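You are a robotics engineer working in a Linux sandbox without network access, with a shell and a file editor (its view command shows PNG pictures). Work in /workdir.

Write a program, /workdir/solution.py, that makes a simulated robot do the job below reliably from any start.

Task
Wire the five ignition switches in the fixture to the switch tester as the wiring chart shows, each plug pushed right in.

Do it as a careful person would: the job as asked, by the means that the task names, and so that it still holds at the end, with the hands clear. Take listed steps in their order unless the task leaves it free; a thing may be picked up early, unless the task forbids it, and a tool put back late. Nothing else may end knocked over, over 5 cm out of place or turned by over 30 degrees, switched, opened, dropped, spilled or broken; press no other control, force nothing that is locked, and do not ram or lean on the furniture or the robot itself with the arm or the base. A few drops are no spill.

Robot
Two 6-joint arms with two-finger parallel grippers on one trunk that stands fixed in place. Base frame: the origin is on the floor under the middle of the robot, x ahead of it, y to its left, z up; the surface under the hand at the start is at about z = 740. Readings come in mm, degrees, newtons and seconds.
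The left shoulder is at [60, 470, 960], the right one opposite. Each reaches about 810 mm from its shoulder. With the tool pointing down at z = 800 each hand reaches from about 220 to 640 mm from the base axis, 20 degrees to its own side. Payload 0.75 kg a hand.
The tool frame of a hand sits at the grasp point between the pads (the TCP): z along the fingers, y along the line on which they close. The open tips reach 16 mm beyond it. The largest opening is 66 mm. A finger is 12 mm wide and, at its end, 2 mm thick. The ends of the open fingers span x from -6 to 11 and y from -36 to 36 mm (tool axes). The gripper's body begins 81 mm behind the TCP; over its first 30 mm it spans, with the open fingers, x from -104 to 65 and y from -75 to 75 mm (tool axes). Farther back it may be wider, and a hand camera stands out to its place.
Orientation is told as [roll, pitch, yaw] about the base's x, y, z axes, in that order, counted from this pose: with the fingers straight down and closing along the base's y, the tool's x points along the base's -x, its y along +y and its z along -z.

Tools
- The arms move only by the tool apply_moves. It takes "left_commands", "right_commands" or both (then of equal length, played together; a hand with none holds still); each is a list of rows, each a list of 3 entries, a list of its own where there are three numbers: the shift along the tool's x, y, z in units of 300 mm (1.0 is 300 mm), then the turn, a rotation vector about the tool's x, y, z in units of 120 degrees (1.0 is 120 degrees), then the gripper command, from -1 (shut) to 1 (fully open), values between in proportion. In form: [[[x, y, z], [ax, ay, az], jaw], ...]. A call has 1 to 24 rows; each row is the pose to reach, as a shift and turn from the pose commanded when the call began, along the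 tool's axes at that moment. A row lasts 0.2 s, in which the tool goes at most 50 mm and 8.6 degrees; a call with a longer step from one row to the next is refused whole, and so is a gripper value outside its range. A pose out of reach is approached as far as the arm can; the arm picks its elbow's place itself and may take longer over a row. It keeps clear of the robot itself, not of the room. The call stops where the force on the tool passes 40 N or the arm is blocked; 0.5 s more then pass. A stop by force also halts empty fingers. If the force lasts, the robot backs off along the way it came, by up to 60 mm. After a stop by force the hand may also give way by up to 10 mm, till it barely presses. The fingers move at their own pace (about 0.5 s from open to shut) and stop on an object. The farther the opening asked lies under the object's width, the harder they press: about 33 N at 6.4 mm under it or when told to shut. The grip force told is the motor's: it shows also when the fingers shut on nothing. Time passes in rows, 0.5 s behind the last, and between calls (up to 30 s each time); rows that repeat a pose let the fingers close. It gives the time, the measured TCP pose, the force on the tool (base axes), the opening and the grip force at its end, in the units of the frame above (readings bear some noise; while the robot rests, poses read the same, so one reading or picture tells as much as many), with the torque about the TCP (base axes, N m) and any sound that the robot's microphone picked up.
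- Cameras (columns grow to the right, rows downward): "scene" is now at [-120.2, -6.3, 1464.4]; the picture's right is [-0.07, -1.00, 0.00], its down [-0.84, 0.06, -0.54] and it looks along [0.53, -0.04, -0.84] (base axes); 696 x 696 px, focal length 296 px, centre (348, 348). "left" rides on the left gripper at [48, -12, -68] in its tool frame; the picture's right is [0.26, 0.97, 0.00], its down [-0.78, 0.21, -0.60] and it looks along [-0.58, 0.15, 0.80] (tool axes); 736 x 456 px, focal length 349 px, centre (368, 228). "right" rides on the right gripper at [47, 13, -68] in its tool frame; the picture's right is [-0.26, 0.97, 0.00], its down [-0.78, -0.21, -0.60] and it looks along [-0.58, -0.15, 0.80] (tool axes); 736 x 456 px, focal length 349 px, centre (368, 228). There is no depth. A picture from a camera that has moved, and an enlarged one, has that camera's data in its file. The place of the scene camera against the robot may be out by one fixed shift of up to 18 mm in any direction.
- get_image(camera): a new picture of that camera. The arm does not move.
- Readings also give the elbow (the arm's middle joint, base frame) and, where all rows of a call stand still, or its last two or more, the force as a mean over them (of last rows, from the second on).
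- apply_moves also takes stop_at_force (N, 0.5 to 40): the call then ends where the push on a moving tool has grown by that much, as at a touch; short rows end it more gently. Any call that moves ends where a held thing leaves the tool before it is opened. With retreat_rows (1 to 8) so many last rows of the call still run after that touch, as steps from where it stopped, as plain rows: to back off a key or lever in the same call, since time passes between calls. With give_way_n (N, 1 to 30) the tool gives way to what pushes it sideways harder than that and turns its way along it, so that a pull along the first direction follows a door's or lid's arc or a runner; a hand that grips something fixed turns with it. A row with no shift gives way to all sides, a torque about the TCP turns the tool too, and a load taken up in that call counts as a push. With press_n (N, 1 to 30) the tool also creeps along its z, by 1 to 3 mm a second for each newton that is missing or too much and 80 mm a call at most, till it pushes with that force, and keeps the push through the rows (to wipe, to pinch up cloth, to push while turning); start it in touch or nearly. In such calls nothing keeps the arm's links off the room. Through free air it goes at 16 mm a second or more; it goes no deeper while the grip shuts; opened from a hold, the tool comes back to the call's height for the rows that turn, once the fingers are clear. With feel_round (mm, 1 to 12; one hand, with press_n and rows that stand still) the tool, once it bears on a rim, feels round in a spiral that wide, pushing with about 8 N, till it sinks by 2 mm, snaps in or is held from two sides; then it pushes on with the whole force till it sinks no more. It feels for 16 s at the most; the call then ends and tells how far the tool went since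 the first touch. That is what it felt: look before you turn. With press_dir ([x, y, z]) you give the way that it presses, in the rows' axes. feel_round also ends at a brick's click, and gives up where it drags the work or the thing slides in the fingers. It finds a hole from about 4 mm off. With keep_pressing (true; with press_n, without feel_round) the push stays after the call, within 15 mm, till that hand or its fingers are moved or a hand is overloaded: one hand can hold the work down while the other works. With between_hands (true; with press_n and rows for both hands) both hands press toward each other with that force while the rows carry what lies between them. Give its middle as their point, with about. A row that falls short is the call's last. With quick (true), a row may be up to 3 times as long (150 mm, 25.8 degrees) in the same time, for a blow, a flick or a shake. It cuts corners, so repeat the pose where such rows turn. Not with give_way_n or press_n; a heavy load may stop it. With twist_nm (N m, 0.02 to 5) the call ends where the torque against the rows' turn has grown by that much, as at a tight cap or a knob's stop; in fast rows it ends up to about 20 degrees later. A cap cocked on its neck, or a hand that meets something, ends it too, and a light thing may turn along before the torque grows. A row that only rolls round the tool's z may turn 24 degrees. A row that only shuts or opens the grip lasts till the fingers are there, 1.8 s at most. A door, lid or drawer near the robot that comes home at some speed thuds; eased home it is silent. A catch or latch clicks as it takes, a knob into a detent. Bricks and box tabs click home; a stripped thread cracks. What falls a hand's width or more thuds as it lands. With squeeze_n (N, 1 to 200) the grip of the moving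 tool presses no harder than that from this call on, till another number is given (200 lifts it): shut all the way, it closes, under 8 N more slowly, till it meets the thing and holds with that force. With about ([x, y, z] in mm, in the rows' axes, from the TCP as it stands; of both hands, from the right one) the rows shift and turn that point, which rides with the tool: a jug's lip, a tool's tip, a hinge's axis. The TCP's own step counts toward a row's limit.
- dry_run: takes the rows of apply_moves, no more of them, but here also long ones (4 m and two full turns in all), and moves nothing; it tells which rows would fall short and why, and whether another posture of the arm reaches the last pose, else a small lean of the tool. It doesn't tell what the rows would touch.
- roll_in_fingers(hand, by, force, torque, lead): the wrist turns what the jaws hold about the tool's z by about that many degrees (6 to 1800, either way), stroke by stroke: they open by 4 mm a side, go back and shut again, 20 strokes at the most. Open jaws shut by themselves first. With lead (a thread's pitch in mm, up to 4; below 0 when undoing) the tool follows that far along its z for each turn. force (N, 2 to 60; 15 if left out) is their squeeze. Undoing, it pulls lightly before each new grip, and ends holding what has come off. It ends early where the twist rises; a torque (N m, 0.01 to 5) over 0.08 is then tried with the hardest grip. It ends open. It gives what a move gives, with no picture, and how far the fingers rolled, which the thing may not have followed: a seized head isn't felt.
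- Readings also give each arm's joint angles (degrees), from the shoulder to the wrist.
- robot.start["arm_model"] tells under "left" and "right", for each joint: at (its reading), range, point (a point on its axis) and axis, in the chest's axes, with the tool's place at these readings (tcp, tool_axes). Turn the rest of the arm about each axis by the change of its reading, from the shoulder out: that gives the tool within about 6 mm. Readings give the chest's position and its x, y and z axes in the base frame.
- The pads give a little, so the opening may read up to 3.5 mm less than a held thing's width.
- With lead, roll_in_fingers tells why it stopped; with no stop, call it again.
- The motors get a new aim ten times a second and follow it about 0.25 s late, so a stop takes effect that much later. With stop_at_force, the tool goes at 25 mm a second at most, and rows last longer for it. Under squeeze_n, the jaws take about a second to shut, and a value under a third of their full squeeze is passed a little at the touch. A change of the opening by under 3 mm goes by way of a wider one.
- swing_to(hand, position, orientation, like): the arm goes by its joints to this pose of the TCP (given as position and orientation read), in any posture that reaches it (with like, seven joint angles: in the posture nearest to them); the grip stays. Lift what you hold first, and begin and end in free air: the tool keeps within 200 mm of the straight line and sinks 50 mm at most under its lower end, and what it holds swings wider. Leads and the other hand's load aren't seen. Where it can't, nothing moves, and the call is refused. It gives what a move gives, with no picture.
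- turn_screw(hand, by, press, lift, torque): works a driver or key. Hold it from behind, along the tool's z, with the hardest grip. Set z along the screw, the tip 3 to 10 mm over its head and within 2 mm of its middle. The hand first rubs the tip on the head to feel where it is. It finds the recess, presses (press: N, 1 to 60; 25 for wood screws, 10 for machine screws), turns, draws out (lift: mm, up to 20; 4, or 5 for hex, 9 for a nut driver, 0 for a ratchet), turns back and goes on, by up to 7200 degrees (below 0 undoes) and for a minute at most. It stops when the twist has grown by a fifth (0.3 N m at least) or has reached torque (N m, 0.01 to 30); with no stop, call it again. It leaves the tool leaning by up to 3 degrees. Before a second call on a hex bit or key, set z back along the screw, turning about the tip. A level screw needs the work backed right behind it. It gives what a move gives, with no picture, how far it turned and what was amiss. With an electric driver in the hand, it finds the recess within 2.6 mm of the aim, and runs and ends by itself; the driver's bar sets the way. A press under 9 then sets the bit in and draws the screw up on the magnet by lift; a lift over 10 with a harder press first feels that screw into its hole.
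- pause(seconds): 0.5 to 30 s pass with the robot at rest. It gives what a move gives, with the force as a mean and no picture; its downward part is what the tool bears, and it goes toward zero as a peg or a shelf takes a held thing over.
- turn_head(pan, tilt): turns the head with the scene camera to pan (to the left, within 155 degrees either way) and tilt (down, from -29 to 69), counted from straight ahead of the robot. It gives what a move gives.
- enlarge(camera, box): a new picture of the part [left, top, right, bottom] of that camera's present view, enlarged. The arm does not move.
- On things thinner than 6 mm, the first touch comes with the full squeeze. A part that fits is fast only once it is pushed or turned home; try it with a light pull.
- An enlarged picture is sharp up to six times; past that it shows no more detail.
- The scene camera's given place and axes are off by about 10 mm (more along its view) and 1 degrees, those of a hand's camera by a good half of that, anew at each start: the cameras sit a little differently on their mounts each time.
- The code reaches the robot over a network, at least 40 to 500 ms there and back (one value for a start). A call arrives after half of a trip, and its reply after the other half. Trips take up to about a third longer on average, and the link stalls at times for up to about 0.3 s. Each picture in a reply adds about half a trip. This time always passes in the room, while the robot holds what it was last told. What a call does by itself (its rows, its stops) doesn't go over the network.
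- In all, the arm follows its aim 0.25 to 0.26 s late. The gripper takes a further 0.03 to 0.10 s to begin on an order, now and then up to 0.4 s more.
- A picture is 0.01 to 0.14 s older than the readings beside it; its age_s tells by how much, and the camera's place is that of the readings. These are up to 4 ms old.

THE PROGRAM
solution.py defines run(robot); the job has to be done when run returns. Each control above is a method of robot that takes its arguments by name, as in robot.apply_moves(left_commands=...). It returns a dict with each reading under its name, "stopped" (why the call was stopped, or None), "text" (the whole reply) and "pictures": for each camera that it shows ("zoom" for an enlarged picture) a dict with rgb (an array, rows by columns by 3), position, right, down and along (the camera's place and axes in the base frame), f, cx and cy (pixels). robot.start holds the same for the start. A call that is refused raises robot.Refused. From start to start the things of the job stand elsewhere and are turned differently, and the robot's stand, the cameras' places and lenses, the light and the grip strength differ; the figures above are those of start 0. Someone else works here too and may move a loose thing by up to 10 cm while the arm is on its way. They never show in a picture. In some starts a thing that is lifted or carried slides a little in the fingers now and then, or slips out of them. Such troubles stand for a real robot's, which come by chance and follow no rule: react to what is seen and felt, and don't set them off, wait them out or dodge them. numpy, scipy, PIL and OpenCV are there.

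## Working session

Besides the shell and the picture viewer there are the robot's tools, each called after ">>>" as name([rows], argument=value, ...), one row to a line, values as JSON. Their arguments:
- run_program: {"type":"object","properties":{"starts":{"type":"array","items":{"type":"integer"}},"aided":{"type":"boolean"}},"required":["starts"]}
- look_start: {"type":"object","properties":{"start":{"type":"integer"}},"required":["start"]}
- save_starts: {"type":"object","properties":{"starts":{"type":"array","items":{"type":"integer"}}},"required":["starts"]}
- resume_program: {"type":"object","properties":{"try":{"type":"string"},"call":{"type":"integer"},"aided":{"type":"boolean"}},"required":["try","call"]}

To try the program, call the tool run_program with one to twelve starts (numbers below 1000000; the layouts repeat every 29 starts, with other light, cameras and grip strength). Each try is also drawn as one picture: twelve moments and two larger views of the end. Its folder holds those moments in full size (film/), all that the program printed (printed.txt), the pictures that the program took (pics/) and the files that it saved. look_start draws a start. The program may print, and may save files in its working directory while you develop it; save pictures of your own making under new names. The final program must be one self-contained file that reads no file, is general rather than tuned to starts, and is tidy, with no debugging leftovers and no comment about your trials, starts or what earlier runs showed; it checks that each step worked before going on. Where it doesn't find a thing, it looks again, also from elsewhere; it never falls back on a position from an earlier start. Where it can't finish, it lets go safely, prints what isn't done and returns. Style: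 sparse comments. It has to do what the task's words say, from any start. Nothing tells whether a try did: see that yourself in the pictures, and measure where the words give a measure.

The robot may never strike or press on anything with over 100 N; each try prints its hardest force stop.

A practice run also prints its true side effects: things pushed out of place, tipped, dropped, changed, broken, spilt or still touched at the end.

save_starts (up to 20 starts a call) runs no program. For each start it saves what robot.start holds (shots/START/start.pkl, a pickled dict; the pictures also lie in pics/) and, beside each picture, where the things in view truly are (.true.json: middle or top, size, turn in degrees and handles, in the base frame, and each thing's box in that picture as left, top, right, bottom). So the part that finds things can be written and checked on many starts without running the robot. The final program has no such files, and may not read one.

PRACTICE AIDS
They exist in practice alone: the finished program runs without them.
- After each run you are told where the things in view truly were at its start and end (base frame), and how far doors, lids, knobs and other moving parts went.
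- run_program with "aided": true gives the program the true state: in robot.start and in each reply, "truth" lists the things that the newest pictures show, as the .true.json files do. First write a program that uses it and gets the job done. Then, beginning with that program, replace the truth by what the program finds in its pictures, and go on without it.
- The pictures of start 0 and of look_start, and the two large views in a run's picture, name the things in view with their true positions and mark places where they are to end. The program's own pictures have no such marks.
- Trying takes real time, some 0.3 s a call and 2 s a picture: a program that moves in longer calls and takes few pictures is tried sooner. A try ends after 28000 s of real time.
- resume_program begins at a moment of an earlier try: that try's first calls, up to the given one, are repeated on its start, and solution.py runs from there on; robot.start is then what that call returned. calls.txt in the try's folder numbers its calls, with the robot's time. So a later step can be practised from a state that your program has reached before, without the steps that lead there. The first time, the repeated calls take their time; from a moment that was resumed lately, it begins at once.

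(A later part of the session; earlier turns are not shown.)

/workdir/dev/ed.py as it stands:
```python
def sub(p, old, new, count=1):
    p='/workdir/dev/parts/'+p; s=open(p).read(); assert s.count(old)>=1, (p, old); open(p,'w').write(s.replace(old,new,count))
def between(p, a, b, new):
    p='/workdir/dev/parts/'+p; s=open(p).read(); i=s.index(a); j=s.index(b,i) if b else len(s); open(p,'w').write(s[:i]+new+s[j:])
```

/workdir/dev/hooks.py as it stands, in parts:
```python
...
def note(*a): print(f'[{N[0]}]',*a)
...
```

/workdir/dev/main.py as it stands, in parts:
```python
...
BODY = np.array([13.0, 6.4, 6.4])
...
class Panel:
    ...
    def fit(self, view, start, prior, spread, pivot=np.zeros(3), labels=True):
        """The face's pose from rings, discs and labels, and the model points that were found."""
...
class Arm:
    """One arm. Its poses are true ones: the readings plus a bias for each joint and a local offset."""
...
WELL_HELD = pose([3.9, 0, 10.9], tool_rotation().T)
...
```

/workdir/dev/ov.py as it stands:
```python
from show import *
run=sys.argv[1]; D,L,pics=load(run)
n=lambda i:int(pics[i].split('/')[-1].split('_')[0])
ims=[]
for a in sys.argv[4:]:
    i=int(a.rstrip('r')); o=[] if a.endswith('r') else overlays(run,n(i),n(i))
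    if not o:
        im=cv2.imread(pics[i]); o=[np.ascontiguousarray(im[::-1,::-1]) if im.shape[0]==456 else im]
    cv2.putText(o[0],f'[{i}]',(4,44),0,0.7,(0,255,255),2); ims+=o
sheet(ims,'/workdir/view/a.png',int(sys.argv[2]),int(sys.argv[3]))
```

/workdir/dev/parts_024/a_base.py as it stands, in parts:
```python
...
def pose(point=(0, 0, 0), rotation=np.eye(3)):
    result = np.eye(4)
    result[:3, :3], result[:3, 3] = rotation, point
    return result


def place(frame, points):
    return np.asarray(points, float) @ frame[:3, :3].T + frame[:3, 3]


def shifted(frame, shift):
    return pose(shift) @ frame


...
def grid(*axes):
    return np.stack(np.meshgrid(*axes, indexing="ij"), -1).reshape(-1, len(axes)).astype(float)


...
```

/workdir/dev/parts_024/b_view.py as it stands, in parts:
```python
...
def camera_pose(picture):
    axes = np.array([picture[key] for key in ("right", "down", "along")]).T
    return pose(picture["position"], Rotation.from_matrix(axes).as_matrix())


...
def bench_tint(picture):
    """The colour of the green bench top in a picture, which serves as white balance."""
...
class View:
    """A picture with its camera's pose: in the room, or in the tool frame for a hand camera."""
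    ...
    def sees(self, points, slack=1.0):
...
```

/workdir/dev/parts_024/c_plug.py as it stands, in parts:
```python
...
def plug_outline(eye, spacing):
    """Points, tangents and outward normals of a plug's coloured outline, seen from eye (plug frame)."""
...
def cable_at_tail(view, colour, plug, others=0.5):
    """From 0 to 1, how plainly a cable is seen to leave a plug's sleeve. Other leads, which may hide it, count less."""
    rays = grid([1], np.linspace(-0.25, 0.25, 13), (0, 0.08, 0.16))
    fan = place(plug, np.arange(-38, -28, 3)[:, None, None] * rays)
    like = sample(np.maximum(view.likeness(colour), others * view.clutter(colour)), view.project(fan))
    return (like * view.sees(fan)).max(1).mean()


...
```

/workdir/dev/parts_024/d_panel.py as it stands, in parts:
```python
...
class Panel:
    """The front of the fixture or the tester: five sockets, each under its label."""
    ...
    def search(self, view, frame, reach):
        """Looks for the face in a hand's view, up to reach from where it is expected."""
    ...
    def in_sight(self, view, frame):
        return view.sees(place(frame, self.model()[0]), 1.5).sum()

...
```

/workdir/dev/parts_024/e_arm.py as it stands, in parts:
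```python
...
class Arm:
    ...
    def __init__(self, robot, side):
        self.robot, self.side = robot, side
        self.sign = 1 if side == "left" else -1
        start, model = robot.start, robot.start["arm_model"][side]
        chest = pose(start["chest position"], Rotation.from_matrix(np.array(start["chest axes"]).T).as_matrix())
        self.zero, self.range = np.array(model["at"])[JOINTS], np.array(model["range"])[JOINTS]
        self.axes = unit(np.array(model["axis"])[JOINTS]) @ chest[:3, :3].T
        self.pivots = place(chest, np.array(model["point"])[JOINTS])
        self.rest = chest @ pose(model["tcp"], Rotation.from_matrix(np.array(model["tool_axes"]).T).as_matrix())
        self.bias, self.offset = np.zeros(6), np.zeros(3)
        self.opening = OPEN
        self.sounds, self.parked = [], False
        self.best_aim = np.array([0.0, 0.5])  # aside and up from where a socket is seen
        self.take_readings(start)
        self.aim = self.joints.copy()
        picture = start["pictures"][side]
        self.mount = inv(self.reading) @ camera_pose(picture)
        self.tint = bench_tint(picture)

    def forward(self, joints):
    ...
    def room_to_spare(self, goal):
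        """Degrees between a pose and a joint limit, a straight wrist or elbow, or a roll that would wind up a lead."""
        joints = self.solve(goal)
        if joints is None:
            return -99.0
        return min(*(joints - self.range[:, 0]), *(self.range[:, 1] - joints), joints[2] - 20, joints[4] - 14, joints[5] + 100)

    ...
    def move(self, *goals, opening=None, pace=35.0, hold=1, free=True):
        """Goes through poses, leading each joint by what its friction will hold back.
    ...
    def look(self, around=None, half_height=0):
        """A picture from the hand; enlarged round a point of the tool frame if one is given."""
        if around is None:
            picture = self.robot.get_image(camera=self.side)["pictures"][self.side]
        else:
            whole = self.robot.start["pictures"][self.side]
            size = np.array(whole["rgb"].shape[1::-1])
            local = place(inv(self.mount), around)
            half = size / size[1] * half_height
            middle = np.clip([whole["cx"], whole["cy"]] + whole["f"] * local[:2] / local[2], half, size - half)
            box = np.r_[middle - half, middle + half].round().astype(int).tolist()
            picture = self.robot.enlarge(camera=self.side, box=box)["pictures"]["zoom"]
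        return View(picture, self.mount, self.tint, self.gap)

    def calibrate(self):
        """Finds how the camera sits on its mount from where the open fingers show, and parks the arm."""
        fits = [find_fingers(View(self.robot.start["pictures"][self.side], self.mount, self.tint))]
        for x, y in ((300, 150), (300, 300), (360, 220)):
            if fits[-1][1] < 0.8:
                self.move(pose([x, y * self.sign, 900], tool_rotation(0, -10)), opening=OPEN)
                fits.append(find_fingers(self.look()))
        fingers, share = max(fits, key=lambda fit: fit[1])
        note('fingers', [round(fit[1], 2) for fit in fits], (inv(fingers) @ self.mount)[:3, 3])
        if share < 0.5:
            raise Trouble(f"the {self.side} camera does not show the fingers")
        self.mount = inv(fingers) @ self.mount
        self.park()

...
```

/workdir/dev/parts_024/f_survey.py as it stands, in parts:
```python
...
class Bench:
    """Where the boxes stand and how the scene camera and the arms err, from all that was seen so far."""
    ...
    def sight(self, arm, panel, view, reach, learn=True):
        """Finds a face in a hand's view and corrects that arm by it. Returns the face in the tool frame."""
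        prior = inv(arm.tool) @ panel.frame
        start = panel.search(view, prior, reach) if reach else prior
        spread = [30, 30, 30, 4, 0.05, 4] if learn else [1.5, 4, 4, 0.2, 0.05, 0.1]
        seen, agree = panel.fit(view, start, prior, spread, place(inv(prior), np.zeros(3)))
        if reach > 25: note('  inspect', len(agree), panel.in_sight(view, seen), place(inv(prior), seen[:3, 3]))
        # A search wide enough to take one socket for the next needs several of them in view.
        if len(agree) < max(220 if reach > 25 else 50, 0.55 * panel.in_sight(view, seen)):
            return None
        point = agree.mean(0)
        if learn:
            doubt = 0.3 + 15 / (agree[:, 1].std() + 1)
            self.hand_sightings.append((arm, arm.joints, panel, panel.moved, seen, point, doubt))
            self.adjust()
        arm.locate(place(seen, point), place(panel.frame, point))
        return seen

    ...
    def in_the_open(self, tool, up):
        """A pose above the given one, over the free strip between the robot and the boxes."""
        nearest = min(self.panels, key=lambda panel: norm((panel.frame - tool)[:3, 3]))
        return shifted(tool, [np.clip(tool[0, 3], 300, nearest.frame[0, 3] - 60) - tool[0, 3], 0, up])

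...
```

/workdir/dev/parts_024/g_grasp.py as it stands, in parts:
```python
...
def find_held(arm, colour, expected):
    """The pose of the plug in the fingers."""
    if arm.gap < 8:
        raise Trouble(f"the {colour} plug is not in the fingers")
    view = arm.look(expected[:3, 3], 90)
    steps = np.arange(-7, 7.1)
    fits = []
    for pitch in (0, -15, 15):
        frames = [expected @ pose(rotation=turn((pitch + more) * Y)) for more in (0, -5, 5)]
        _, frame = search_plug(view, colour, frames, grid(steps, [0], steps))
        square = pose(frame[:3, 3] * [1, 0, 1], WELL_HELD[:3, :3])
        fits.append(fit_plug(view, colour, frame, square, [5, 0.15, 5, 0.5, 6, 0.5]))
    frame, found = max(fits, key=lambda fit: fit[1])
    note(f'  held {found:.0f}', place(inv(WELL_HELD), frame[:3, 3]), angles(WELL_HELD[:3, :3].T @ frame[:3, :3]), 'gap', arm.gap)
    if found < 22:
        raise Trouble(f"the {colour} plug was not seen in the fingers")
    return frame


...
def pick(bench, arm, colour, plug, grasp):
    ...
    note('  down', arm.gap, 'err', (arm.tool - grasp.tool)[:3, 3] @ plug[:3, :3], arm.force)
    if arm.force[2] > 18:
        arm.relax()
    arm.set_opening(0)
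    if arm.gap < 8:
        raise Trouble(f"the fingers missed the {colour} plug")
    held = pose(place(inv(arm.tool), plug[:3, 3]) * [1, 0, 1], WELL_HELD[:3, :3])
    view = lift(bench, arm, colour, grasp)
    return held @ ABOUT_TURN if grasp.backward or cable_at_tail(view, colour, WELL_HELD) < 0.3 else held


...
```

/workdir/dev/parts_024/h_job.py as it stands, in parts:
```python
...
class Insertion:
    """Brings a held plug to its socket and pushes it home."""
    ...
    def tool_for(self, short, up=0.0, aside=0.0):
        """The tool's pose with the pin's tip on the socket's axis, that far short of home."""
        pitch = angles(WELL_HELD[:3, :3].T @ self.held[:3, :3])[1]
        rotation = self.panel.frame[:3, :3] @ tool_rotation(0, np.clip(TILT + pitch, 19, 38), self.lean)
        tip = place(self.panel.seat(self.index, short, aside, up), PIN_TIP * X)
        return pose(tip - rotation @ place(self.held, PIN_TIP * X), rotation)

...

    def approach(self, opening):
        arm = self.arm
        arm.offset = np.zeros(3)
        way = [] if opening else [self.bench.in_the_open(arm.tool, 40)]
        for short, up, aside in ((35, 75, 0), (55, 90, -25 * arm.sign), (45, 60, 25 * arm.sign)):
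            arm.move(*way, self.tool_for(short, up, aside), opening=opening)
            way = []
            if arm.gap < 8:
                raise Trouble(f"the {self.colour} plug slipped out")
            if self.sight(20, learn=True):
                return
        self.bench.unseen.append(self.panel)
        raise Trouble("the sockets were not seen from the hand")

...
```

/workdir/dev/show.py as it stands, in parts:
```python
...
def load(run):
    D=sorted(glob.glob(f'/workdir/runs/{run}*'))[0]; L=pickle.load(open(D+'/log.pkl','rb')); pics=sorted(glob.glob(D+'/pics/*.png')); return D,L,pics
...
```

View /workdir/view/a.png

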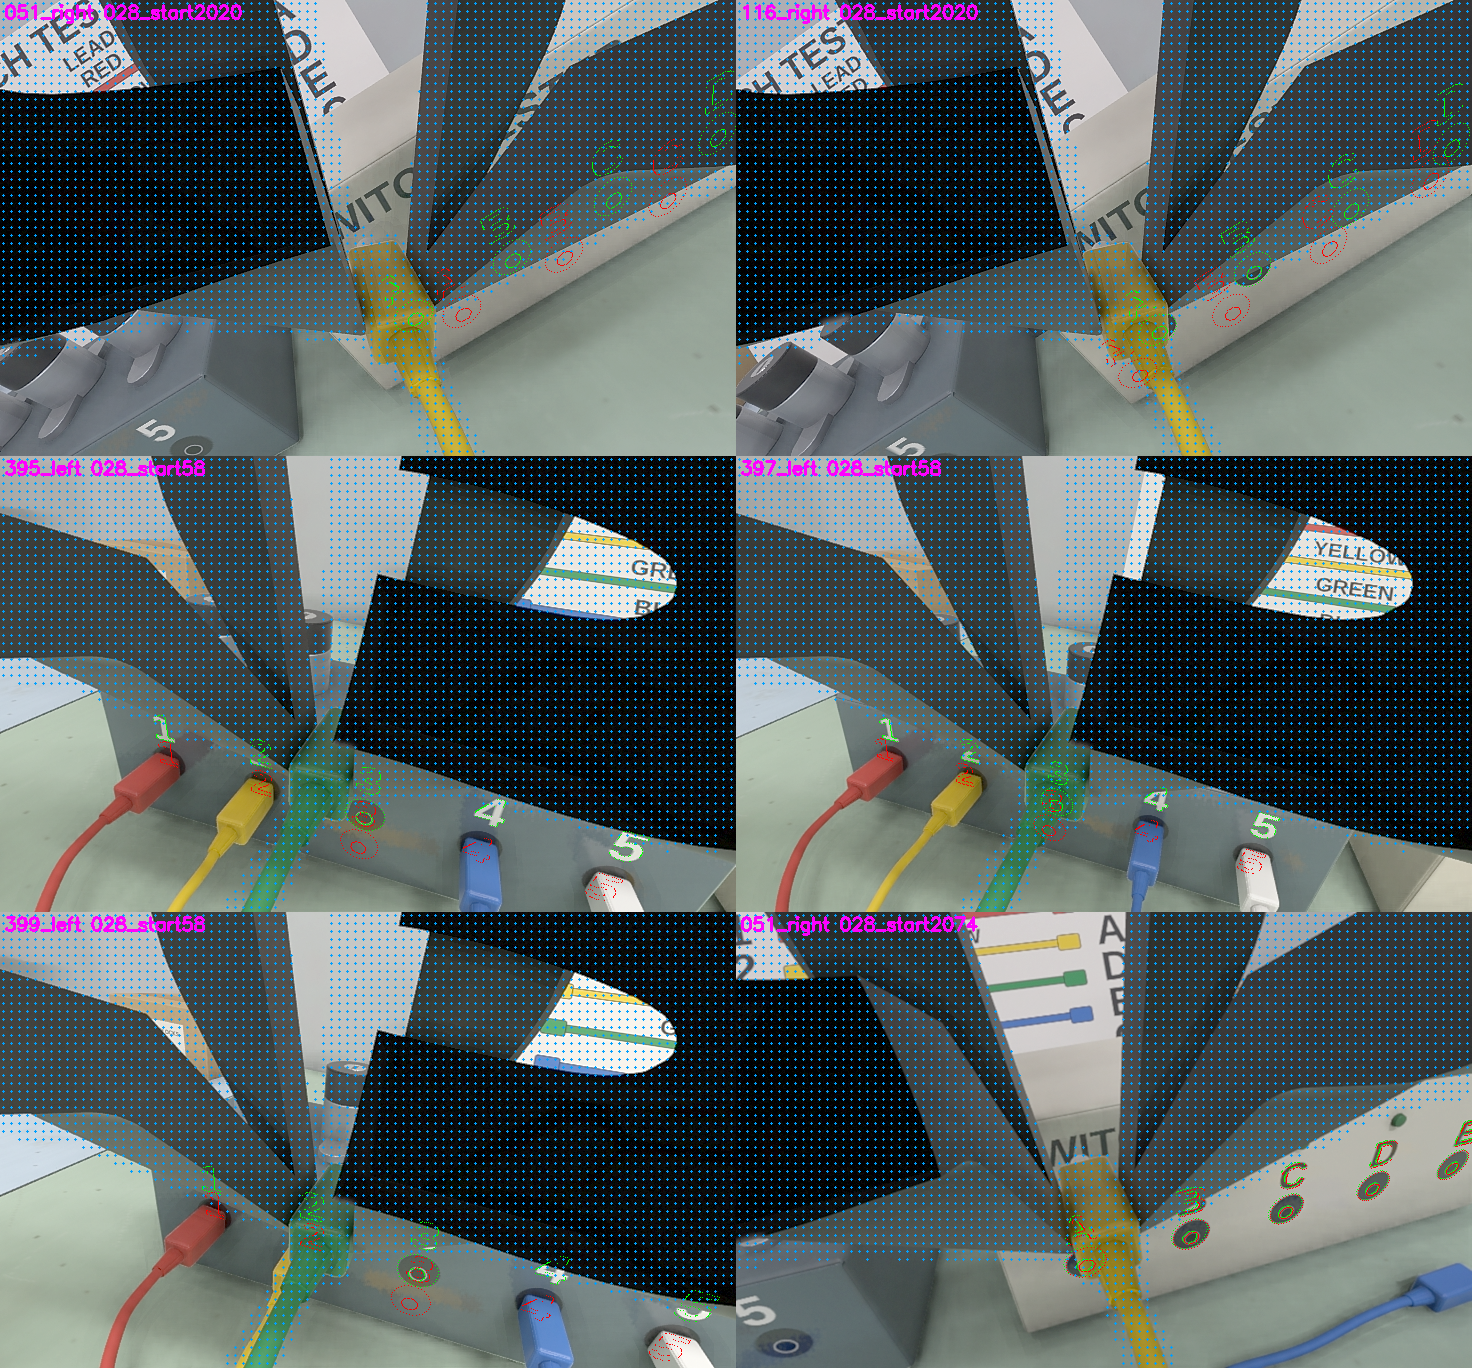

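```bash
cd /workdir; grep -v -E " dry | face | depth |TUG down|TROUBLE" runs/028_start2020/log.txt | awk -F'[][]' '$2>=183' | cut -c1-140 | head -90
```

```text
[183] yellow 1 [ 514.6 -106.1  746.4] -8
[184]   TUG left [380.  -72.  746.4] -24.000000000000004 0.0 38 0 0 0 0 1 0 gap 2.6 by [-40.   12.3  12. ]
[188] yellow 1 [ 480.1 -101.2  746.4] -12
[189]   lying 0.89 74 [-3.2  0.3  4.8] [41.9  6.  -2.5]
[190]   lying 1.00 73 [-0.3  0.2 -0.5] [-1.2 -0.8  0.4]
[190]   grasp 16.6 6 0 36 0 -18 1 0 err [-0.3  0.3 -0.1] [1.  2.4 2.9]
[190]   down 26.5 err [ 0.7 -0.2 -1. ] [-0.2  0.2  4.2]
[191]   lifted cover 0.00 tail 0.50
[192]   held 38 [12.8 -0.1 -8.6] [-0.6 -3.6 -0.3] gap 11.6
[192]   because the yellow plug lies badly in the fingers
[192]   put down [ 310.  -100.   747.9] -70
[196] yellow 1 [ 302.8 -119.2  746.4] -60
[197]   lying 0.92 70 [-1.2  0.9  1.4] [-9.9  1.3  1.7]
[198]   lying 1.00 74 [ 0.4  0.5 -0.2] [ 0.1 -0.5  0.3]
[198]   grasp 0.8 38 0 0 0 -6 1 0 err [0.4 0.6 0.5] [0.4 1.4 2.2]
[198]   down 15.7 err [ 0.7  0.9 -0.3] [1.2 1.4 1.8]
[199]   lifted cover 0.00 tail 0.50
[200]   held 48 [ 0.4  0.2 -0.1] [0.7 2.1 0.2] gap 11.8
[201]   sight False [-35.8  -2.7  69.3] -> [-35.8  -2.7  69.3]
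[202]   sight False [-58.9  24.7  87.5] -> [-58.9  24.7  87.5]
[203]   sight False [-41.1 -26.6  59.2] -> [-41.1 -26.6  59.2]
[203]   because the sockets were not seen from the hand
[203]   put down [310.  -40.  747.9] -70
[206]   inspect 428 429 [-5.1 -1.  -4. ]
[207]   inspect 378 378 [-1.6  2.7 -0.3]
[208]   inspect 316 317 [ 0.7 -0.2  0.5]
[212] yellow 1 [ 303.1 -109.5  746.4] -64
[213]   lying 0.90 74 [-2.2  2.1  3.6] [59.1  3.   0.5]
[214]   lying 1.00 70 [ 0.5 -0.6 -0.8] [ 3.4  0.3 -1. ]
[214]   grasp 0.8 41 0 0 0 -6 1 0 err [ 2.9 -3.7  0.3] [-1.9 -3.3  2.3]
[214]   down 17.0 err [ 3.3 -2.5  0.4] [-3.2 -7.6  5.8]
[215]   lifted cover 0.00 tail 0.50
[216]   held 50 [-1.6  0.   0.7] [-0.2 -1.7 -0.1] gap 11.8
[217]   sight False [-33.7  -1.3  71.4] -> [-33.7  -1.3  71.4]
[218]   sight False [-59.6  25.2  88.5] -> [-59.6  25.2  88.5]
[219]   sight False [-39.6 -27.1  60.6] -> [-39.6 -27.1  60.6]
[219]   because the sockets were not seen from the hand
[219]   put down [310.  -40.  747.9] -70
[222]   inspect 428 429 [-5.2 -1.1 -3.9]
[223]   inspect 371 373 [-1.7  3.1 -0.6]
[224]   inspect 279 279 [ 0.9 -0.4  0.7]
[228] yellow 1 [ 297.5 -102.8  746.4] -64
[229]   lying 0.93 68 [-1.2  0.6  1. ] [-11.7   0.1   3.3]
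[230]   lying 1.00 70 [0.  0.9 0.7] [-6.3  1.1 -0.8]
[230]   grasp 0.8 39 0 0 0 -6 1 0 err [ 1.2 -0.6 -0.9] [0.6 1.8 2. ]
[230]   down 16.6 err [ 1.4 -0.4 -1.4] [-3.2 -7.9  5. ]
[231]   lifted cover 0.00 tail 0.50
[232]   held 50 [ 0.   0.2 -0.6] [ 1.   1.6 -1.1] gap 12.1
[233]   sight False [-36.1  -6.   70.2] -> [-36.1  -6.   70.2]
[234]   sight False [-58.1  26.9  85.8] -> [-58.1  26.9  85.8]
[235]   sight False [-40.7 -25.6  61. ] -> [-40.7 -25.6  61. ]
[235]   because the sockets were not seen from the hand
[235]   put down [310.  -40.  747.9] -70
[238]   inspect 405 406 [-5.1 -1.1 -4.2]
[239]   inspect 369 369 [-1.6  2.9 -0.2]
[240]   inspect 312 317 [ 0.6 -0.   0.2]
[244] yellow 1 [ 296.8 -102.8  746.4] -64
[245]   lying 1.00 70 [-1.4 -0.1  0.4] [-6.   0.7  2.4]
[246]   lying 1.00 72 [-0.1  1.4  0.6] [-1.9  0.2 -0. ]
[246]   grasp 0.8 38 0 0 0 -6 1 0 err [-0.3  0.9 -0.5] [0.7 2.7 2.5]
[246]   down 15.0 err [ 1.3 -0.  -0.3] [-2.7 -2.7  5.1]
[247]   lifted cover 0.00 tail 0.50
[248]   held 50 [-0.3  0.1 -0.2] [ 0.2  1.2 -0.4] gap 11.8
[249]   sight False [-35.3  -3.5  68.2] -> [-35.3  -3.5  68.2]
[250]   sight False [-56.4  25.3  87.7] -> [-56.4  25.3  87.7]
[251]   sight False [-41.9 -27.2  59.8] -> [-41.9 -27.2  59.8]
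[251]   because the sockets were not seen from the hand
[251]   put down [310.  -40.  747.9] -70
[254]   inspect 405 406 [-5.2 -1.4 -4.1]
[255]   inspect 376 376 [-1.6  3.1 -0.4]
[256]   inspect 278 283 [ 0.6 -0.1  0.5]
[260]   weak yellow 0.84 [450.1 302.6 746.4]
[260] yellow 1 [ 293.8 -102.4  746.4] -60
[261]   lying 0.94 65 [-1.   1.   1.2] [-1.1  2.4 -1.7]
[262]   lying 1.00 68 [0.3 0.4 0.1] [-0.3  0.7 -0.3]
[262]   grasp 0.8 41 0 0 0 -6 1 0 err [-0.5 -0.5 -1.6] [1.1 1.3 2.1]
[262]   down 14.8 err [ 1.6 -1.7 -0.7] [-4.  -6.1  8.6]
[263]   lifted cover 0.00 tail 0.50
[264]   held 50 [0.6 0.1 0.1] [ 0.3 -0.8 -0.2] gap 11.7
[265]   sight False [-36.3  -3.4  66.1] -> [-36.3  -3.4  66.1]
[266]   sight False [-55.1  27.7  94.6] -> [-55.1  27.7  94.6]
[267]   sight False [-41.5 -28.1  54.8] -> [-41.5 -28.1  54.8]
[267]   because the sockets were not seen from the hand
[267]   put down [310.  -40.  747.9] -70
[270]   inspect 430 431 [-5.7 -2.1 -4.4]
[271]   inspect 369 370 [-0.9  3.4 -0.3]
[272]   inspect 321 321 [0.8 0.7 0.8]
[276] yellow 1 [ 297.5 -101.6  746.4] -64
[277]   lying 0.91 75 [-1.1  0.7  1. ] [-9.3  0.1  2.8]
[278]   lying 1.00 74 [-0.1  0.5  0.1] [-1.4  1.  -0.1]
```

```bash
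cd /workdir/dev; python3 - <<'EOF'
from show import *
np.set_printoptions(precision=1,suppress=True,linewidth=200)
class R:
    def __init__(s,st): s.start=st
rows=pickle.load(open('hk9.pkl','rb')); st=pickle.load(open('/workdir/shots/2000/start.pkl','rb'))
arms={s:Arm(R(st),s) for s in ('left','right')}
out=[]
for r in rows:
    if r[3] is None: continue
    a=arms[r[1]]; v=View(st['pictures'][r[1]],pose(r[3],a.mount[:3,:3]),a.tint,11.8)
    rays = grid([1], np.linspace(-0.25, 0.25, 13), (0, 0.08, 0.16)); fan = place(WELL_HELD, np.arange(-38, -28, 3)[:, None, None] * rays)
    o=plug_outline(place(inv(WELL_HELD),v.eye),1.0)[0]
    top=place(WELL_HELD, grid(np.arange(-8, 9), np.arange(-3, 4), [BODY[2]]))
    out.append((v.sees(fan)[:,18].mean(),int(v.sees(place(WELL_HELD,o),0.8).sum()),round(v.sees(top).mean(),2),r[0],r[1],str(r[3])))
for o in sorted(out)[:8]: print(*o)
print()
for o in sorted(out,key=lambda o:o[1])[:8]: print(*o)
print(np.median([o[1] for o in out]))
EOF
```

```text
0.5 53 0.98 2020 right [ 34.8  13.3 -59.6]
0.5 62 1.0 2074 right [ 34.5   6.8 -58.4]
0.75 52 0.98 2029 right [ 36.1  13.6 -63.2]
0.75 58 1.0 2057 right [ 38.5   9.7 -59.7]
0.75 60 1.0 2032 left [ 38.6  -8.8 -64.4]
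0.75 61 1.0 2036 left [ 37.1  -7.3 -61.1]
1.0 48 0.74 2014 left [ 40.7 -21.6 -61.5]
1.0 48 0.9 2038 left [ 38.1 -15.8 -64.1]

1.0 48 0.74 2014 left [ 40.7 -21.6 -61.5]
1.0 48 0.9 2038 left [ 38.1 -15.8 -64.1]
1.0 48 1.0 2044 left [ 43.6 -18.3 -71.5]
1.0 50 0.97 2004 right [ 50.2  20.3 -60.6]
1.0 50 1.0 2059 left [ 58.1 -12.5 -69. ]
1.0 50 0.99 2059 right [ 55.5  21.3 -70.1]
1.0 51 1.0 2013 left [ 43.6 -17.4 -61.3]
1.0 51 1.0 2023 right [ 50.6  11.3 -59.6]
54.0
```

```bash
cd /workdir/dev; python3 - <<'EOF'
from ed import *
sub('f_survey.py','''        start = panel.search(view, prior, reach) if reach else prior
        spread = [30, 30, 30, 4, 0.05, 4] if learn else [1.5, 4, 4, 0.2, 0.05, 0.1]
        seen, agree = panel.fit(view, start, prior, spread, place(inv(prior), np.zeros(3)))
''','''        spread = [30, 30, 30, 4, 0.05, 4] if learn else [1.5, 4, 4, 0.2, 0.05, 0.1]
        fits = [panel.fit(view, start, prior, spread, place(inv(prior), np.zeros(3)))
                for start in (panel.search(view, prior, reach), prior)]
        seen, agree = max(fits, key=lambda fit: len(fit[1]))
''')
sub('e_arm.py','''        picture = start["pictures"][side]
        self.mount = inv(self.reading) @ camera_pose(picture)
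        self.tint = bench_tint(picture)
''','''        self.picture = start["pictures"][side]
        self.mount = inv(self.reading) @ camera_pose(self.picture)
        self.tint = bench_tint(self.picture)
''')
sub('e_arm.py','''            whole = self.robot.start["pictures"][self.side]
''','''            whole = self.picture
''')
sub('e_arm.py','View(self.robot.start["pictures"][self.side], self.mount, self.tint)','View(self.picture, self.mount, self.tint)')
between('h_job.py','    def approach(self','            way = []','''    def lookouts(self, opening):
        """Poses over the socket; first those close to it from which enough of the face shows past fingers and plug."""
        arm = self.arm
        view = View(arm.picture, arm.mount, arm.tint, opening or arm.gap)
        view.held = None if opening else self.held

        def cost(where):
            tool = self.tool_for(*where)
            shown = min(self.panel.in_sight(view, inv(shifted(tool, up * Z)) @ self.panel.frame) for up in (-7, 4))
            return norm(where - [35, 75, 0]) + max(0, 200 - shown) + 1000 * (arm.room_to_spare(tool) < 2)

        note('  lookouts', *[(str(w), round(cost(w))) for w in sorted(grid((35, 60), (55, 75, 95, 115, 135), (0, -25, 25)), key=cost)[:2]])
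        return [self.tool_for(*where) for where in sorted(grid((35, 60), range(55, 140, 20), (0, -25, 25)), key=cost)]

    def approach(self, opening):
        arm = self.arm
        arm.offset = np.zeros(3)
        way = [] if opening else [self.bench.in_the_open(arm.tool, 40)]
        for lookout in self.lookouts(opening)[:4]:
            arm.move(*way, lookout, opening=opening)
''')
sub('g_grasp.py','if found < 22:','if found < 16:')
sub('g_grasp.py','cable_at_tail(view, colour, WELL_HELD) < 0.3','cable_at_tail(view, colour, WELL_HELD) < 0.2')
EOF
sh build.sh; cat > hk11.py <<'EOF'
from show import *
import time
np.set_printoptions(precision=0,suppress=True,linewidth=200)
from multiprocessing import Pool
class R:
    def __init__(s,st): s.start=st
rows=pickle.load(open('hk9.pkl','rb'))
def panels(run):
    D,L,pics=load(run); out={}
    for name,a,k,r,t in L:
        if name=='fit' and a[1]['gap'] is not None:
            d=a[0]['panel']; p=Panel(d['origin']); p.__dict__.update(d); out.setdefault(int(p.light),p)
    return [out[0],out[1]]
def one(job):
    run,side,eye=job
    st=pickle.load(open('/workdir/shots/2020/start.pkl','rb')); r=R(st); arms=[Arm(r,x) for x in ('left','right')]; b=Bench(r,arms)
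    b.panels=panels(run); b.chart={'red':(0,1),'yellow':(1,0),'green':(2,3),'blue':(3,4),'white':(4,2)}
    arm=arms[side]; arm.mount=pose(eye,arm.mount[:3,:3]); arm.gap=11.8; res=[]
    for c in b.chart:
        b.panels[side].taken={i:0 for i in range(5) if i!=b.chart[c][side]}
        ins=Insertion(b,c,side,WELL_HELD); got=[]; M.note=lambda *a:got.append(a[1]); t=time.time(); ins.lookouts(0)
        res.append(f'{b.chart[c][side]} L{ins.lean} {got[0][0]}{got[0][1]}')
    return f'{run[4:]} {side} {np.array(eye)} '+' | '.join(res)+f' {time.time()-t:.1f}s'
jobs=[(run,side,eye) for run in ('028_start2020','028_start2018') for side,eyes in ((0,[(48,-12,-68),(34,-17,-63),(41,-22,-61),(62,-9,-75)]),(1,[(47,13,-68),(35,13,-60),(34,18,-62),(42,8,-51)])) for eye in eyes]
for l in Pool(2).map(one,jobs): print(l)
EOF
python3 hk11.py
```

```text
start2020 0 [ 48 -12 -68] 0 L12 [35. 75.  0.]0 | 1 L6 [35. 75.  0.]0 | 2 L0 [35. 75.  0.]0 | 3 L0 [35. 75.  0.]0 | 4 L0 [35. 75.  0.]0 2.3s
start2020 0 [ 34 -17 -63] 0 L12 [35. 95.  0.]20 | 1 L6 [35. 95.  0.]20 | 2 L0 [35. 75.  0.]5 | 3 L0 [35. 75.  0.]0 | 4 L0 [35. 95.  0.]20 2.8s
start2020 0 [ 41 -22 -61] 0 L12 [35. 75.  0.]0 | 1 L6 [35. 75.  0.]0 | 2 L0 [35. 75.  0.]0 | 3 L0 [35. 75.  0.]0 | 4 L0 [35. 75.  0.]0 1.7s
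start2020 0 [ 62  -9 -75] 0 L12 [35. 75.  0.]0 | 1 L6 [35. 75.  0.]0 | 2 L0 [35. 75.  0.]0 | 3 L0 [35. 75.  0.]0 | 4 L0 [35. 75.  0.]0 2.4s
start2020 1 [ 47  13 -68] 1 L12 [35. 75.  0.]0 | 0 L24 [35. 95.  0.]20 | 3 L0 [35. 75.  0.]0 | 4 L0 [35. 75.  0.]0 | 2 L0 [35. 75.  0.]0 2.3s
start2020 1 [ 35  13 -60] 1 L12 [35. 95.  0.]20 | 0 L24 [ 35. 115.   0.]40 | 3 L0 [35. 75.  0.]0 | 4 L0 [35. 75.  0.]5 | 2 L0 [35. 75.  0.]0 1.9s
start2020 1 [ 34  18 -62] 1 L12 [35. 95.  0.]20 | 0 L24 [ 35. 115. -25.]47 | 3 L0 [35. 75.  0.]0 | 4 L0 [35. 75.  0.]0 | 2 L0 [35. 75.  0.]0 1.9s
start2020 1 [ 42   8 -51] 1 L12 [35. 75.  0.]0 | 0 L24 [35. 75.  0.]13 | 3 L0 [35. 75.  0.]0 | 4 L0 [35. 75.  0.]0 | 2 L0 [35. 75.  0.]0 1.8s
start2018 0 [ 48 -12 -68] 0 L0 [35. 75.  0.]0 | 1 L0 [35. 75.  0.]0 | 2 L0 [35. 75.  0.]0 | 3 L0 [35. 75.  0.]0 | 4 L0 [35. 75.  0.]0 1.5s
start2018 0 [ 34 -17 -63] 0 L0 [35. 95.  0.]20 | 1 L0 [35. 95.  0.]20 | 2 L0 [35. 75.  0.]1 | 3 L0 [35. 75.  0.]0 | 4 L0 [35. 95.  0.]20 1.6s
start2018 0 [ 41 -22 -61] 0 L0 [35. 75.  0.]0 | 1 L0 [35. 75.  0.]0 | 2 L0 [35. 75.  0.]0 | 3 L0 [35. 75.  0.]0 | 4 L0 [35. 75.  0.]0 1.6s
start2018 0 [ 62  -9 -75] 0 L0 [35. 75.  0.]0 | 1 L0 [35. 75.  0.]0 | 2 L0 [35. 75.  0.]0 | 3 L0 [35. 75.  0.]0 | 4 L0 [35. 75.  0.]0 1.9s
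start2018 1 [ 47  13 -68] 1 L0 [35. 75.  0.]0 | 0 L0 [35. 75.  0.]0 | 3 L-6 [35. 75.  0.]0 | 4 L-6 [35. 75.  0.]0 | 2 L0 [35. 75.  0.]0 1.9s
start2018 1 [ 35  13 -60] 1 L0 [35. 75.  0.]0 | 0 L0 [35. 75.  0.]0 | 3 L-6 [35. 75.  0.]0 | 4 L-6 [35. 75.  0.]0 | 2 L0 [35. 75.  0.]0 1.8s
start2018 1 [ 34  18 -62] 1 L0 [35. 75.  0.]0 | 0 L0 [35. 75.  0.]19 | 3 L-6 [35. 95.  0.]20 | 4 L-6 [35. 95.  0.]20 | 2 L0 [35. 75.  0.]0 1.8s
start2018 1 [ 42   8 -51] 1 L0 [35. 75.  0.]0 | 0 L0 [35. 75.  0.]0 | 3 L-6 [35. 75.  0.]0 | 4 L-6 [35. 75.  0.]0 | 2 L0 [35. 75.  0.]0 2.0s
```

```bash
cd /workdir; grep -v -E " dry | face | depth |TUG down|TROUBLE| push | aim | more | enter |sight|inspect" runs/028_start2051/log.txt | awk -F'[][]' '$2<=112' | cut -c1-130 | head -75; cd dev; python3 ov.py 028_start2051 4 420 17r 52r 54 55r 58r 60 62r 71r 74r 78r 81r 85r
```

```text
[2] fingers [np.float64(1.0)] [ 43.8 -15.3 -65.8]
[2] fingers [np.float64(0.97)] [ 42.1   8.5 -51. ]
[18] yellow 1 [ 389.  -350.2  746.4] -88
[19]   lying 0.96 64 [-1.1  0.2 -0.3] [ 3.4 -0.5  0.7]
[20]   lying 1.00 62 [-0.4  1.9  1.3] [-2.4  1.1 -0.1]
[20]   grasp 0.0 28 0 0 0 0 1 0 err [-1.1  0.6  0.2] [1.2 1.3 2.8]
[20]   down 15.3 err [-0.2  0.5 -0. ] [-0.4  2.4  8.2]
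[21]   lifted cover 0.00 tail 1.00
[22]   held 51 [ 1.8 -0.  -0. ] [ 0.3 -0.8  0.8] gap 12.1
[24]   held 52 [1.6 0.  0.2] [ 0.5 -1.   0.2] gap 12.0
[26]   held 52 [ 1.7 -0.   0.1] [ 0.5 -1.6 -0.1] gap 12.0
[31] yellow 0 [368.4 224.2 746.4] 60
[32]   lying 0.99 69 [ 1.8  2.4 -1.9] [-2.  -0.2  0.1]
[33]   lying 1.00 55 [-0.6 -0.9  0.6] [-0.3 -3.  -0.7]
[33]   grasp 0.0 34 0 0 0 0 1 0 err [-0.9 -0.2 -0.6] [-2.6  2.   2.1]
[33]   down 14.5 err [ 0.2 -0.7  2.6] [-7.5  5.9 12. ]
[34]   lifted cover 0.00 tail 1.00
[35]   held 46 [-0.6 -0.  -0.2] [-0.4  4.5  0.5] gap 12.0
[37]   held 49 [-1.1 -0.2  0.2] [-0.2  3.3  0.3] gap 12.0
[42] red 1 [ 505.6 -412.5  746.4] -88
[43]   lying 0.98 78 [-1.1 -0.5 -0.8] [-0.5 -0.3  4.4]
[44]   lying 1.00 75 [-0.8  1.   0.9] [-0.2  0.1  0.1]
[44]   grasp 6.1 12 0 18 -6 12 1 0 err [-1.1 -1.8 -1.1] [-5.5 -2.   3.3]
[44]   down 21.9 err [-1.6  1.5  1.2] [-10.4   0.2  13.6]
[45]   lifted cover 0.00 tail 1.00
[46]   held 50 [ 3.4  0.  -0.2] [-0.2 -7.4  0.6] gap 11.9
[48]   held 52 [ 3.5  0.1 -0.2] [ 0.3 -7.3  0.4] gap 11.8
[53] red 0 [428.  174.  746.4] 56
[54]   lying 0.91 57 [-0.9 -1.8  1.1] [-0.6  2.2  1.1]
[54]   BURIED 0.20168067226890757
[55]   lying 0.98 51 [-0.8 -0.9  1.2] [ 0.2 -0.6 -0.5]
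[55]   grasp 12.5 5 0 -42 0 12 1 True err [-7.7 -0.1 -0.1] [ 1.1 -6.9 -4. ]
[55]   down 27.6 err [-6.6 -1.5  1.6] [-5.1 -3.  12. ]
   !! call 142 t 343.0 stopped in row 4 (left hand): the held thing left the tool; the commanded pose is now the measured one ['st
[55]   because the left arm was stopped: stopped in row 4 (left hand): the held thing left the tool; the commanded pose is now the
[59]   FLIP red [447.5 156.  746.4]
[59]   weak red 0.78 [447.5 156.  746.4]
[59] red 0 [447.5 156.  746.4] 20
[60]   lying 0.88 57 [0.9 0.1 1.8] [2.2 4.9 6.5]
[60]   BURIED 0.05042016806722689
[61]   lying 0.98 66 [-0.9  0.5  2.4] [-4.5 -9.3  4.4]
[61]   grasp 31.0 1 0 -30 12 -12 1 True err [-1.4  0.6 -1.9] [-4.3  3.9  4.2]
[61]   down 22.9 err [ 0.7 -0.2 -3. ] [-4.4  3.8  4.7]
[62]   lifted cover 0.63 tail 1.00
[62]   because another lead lies over the red plug
[64] PRESS [('yellow', 0)]
[67]   held 52 [-1.1 -0.2  2.4] [-0.7 -0.7  0.9] gap 11.9
[71] red 0 [416.8 148.1 746.4] 16
[72]   lying 1.00 80 [-0.2  1.5 -1. ] [-0.6 -0.3 -3.3]
[73]   lying 1.00 82 [-0.5 -0.8  0.8] [0.3 0.2 0.4]
[73]   grasp 12.9 6 0 42 12 -6 1 True err [ 0.2  1.8 -1.9] [-4.8  6.4  3. ]
[73]   down 26.6 err [0.6 1.  1. ] [-7.4  9.6  9.3]
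[74]   lifted cover 0.55 tail 1.00
[74]   because another lead lies over the red plug
[78] red 0 [362.8 144.8 746.4] 40
[79]   lying 0.91 52 [  8.3   9.1 -10. ] [ 1.8 -2.8 -1. ]
[80]   lying 1.00 58 [-5.9 -6.8 10.2] [-3.  -1.   1.5]
[80]   grasp 0.0 39 0 0 0 0 1 True err [-0.3 -0.6 -0.1] [ 2.8 -7.2 -5. ]
[80]   down 14.8 err [0.6 0.  0.8] [-3.3  0.4 11.1]
[81]   lifted cover 0.29 tail 1.00
[81]   because another lead lies over the red plug
[85] blue 0 [446.  308.2 746.4] 88
[86]   lying 1.00 60 [ 0.6 -0.2  1.3] [-1.   2.1  1.7]
[87]   lying 1.00 58 [-0.1  0.3  0.1] [ 3.  -0.5  0.4]
[87]   grasp 4.1 13 0 -6 -6 -12 1 0 err [-1.2  1.1 -1.3] [-3.1  2.   2.1]
[87]   down 18.7 err [-1.1  0.8 -0. ] [-11.4   3.7  13.9]
[88]   lifted cover 0.00 tail 1.00
[89]   held 45 [ 3.   0.1 -0.3] [ 0.4 -8.7 -0.2] gap 12.0
[91]   held 48 [ 2.8  0.1 -0.1] [-0.  -9.3  0.4] gap 12.0
[96]   FLIP blue [415.6  82.9 746.4]
[96] blue 1 [ 427.2 -245.2  746.4] -108
[97]   lying 0.98 80 [ 0.3 -0.6 -0.7] [-0.1 -0.5  2.2]
[98]   lying 1.00 74 [-0.7  0.3  0.5] [ 0.2 -0.1 -0. ]
[98]   grasp 4.9 10 0 18 0 12 1 0 err [ 0.8  0.7 -1.1] [-4.6 -3.1  3.7]
[98]   down 21.6 err [1.2 0.7 0.7] [-10.3  -6.1  11.9]
```

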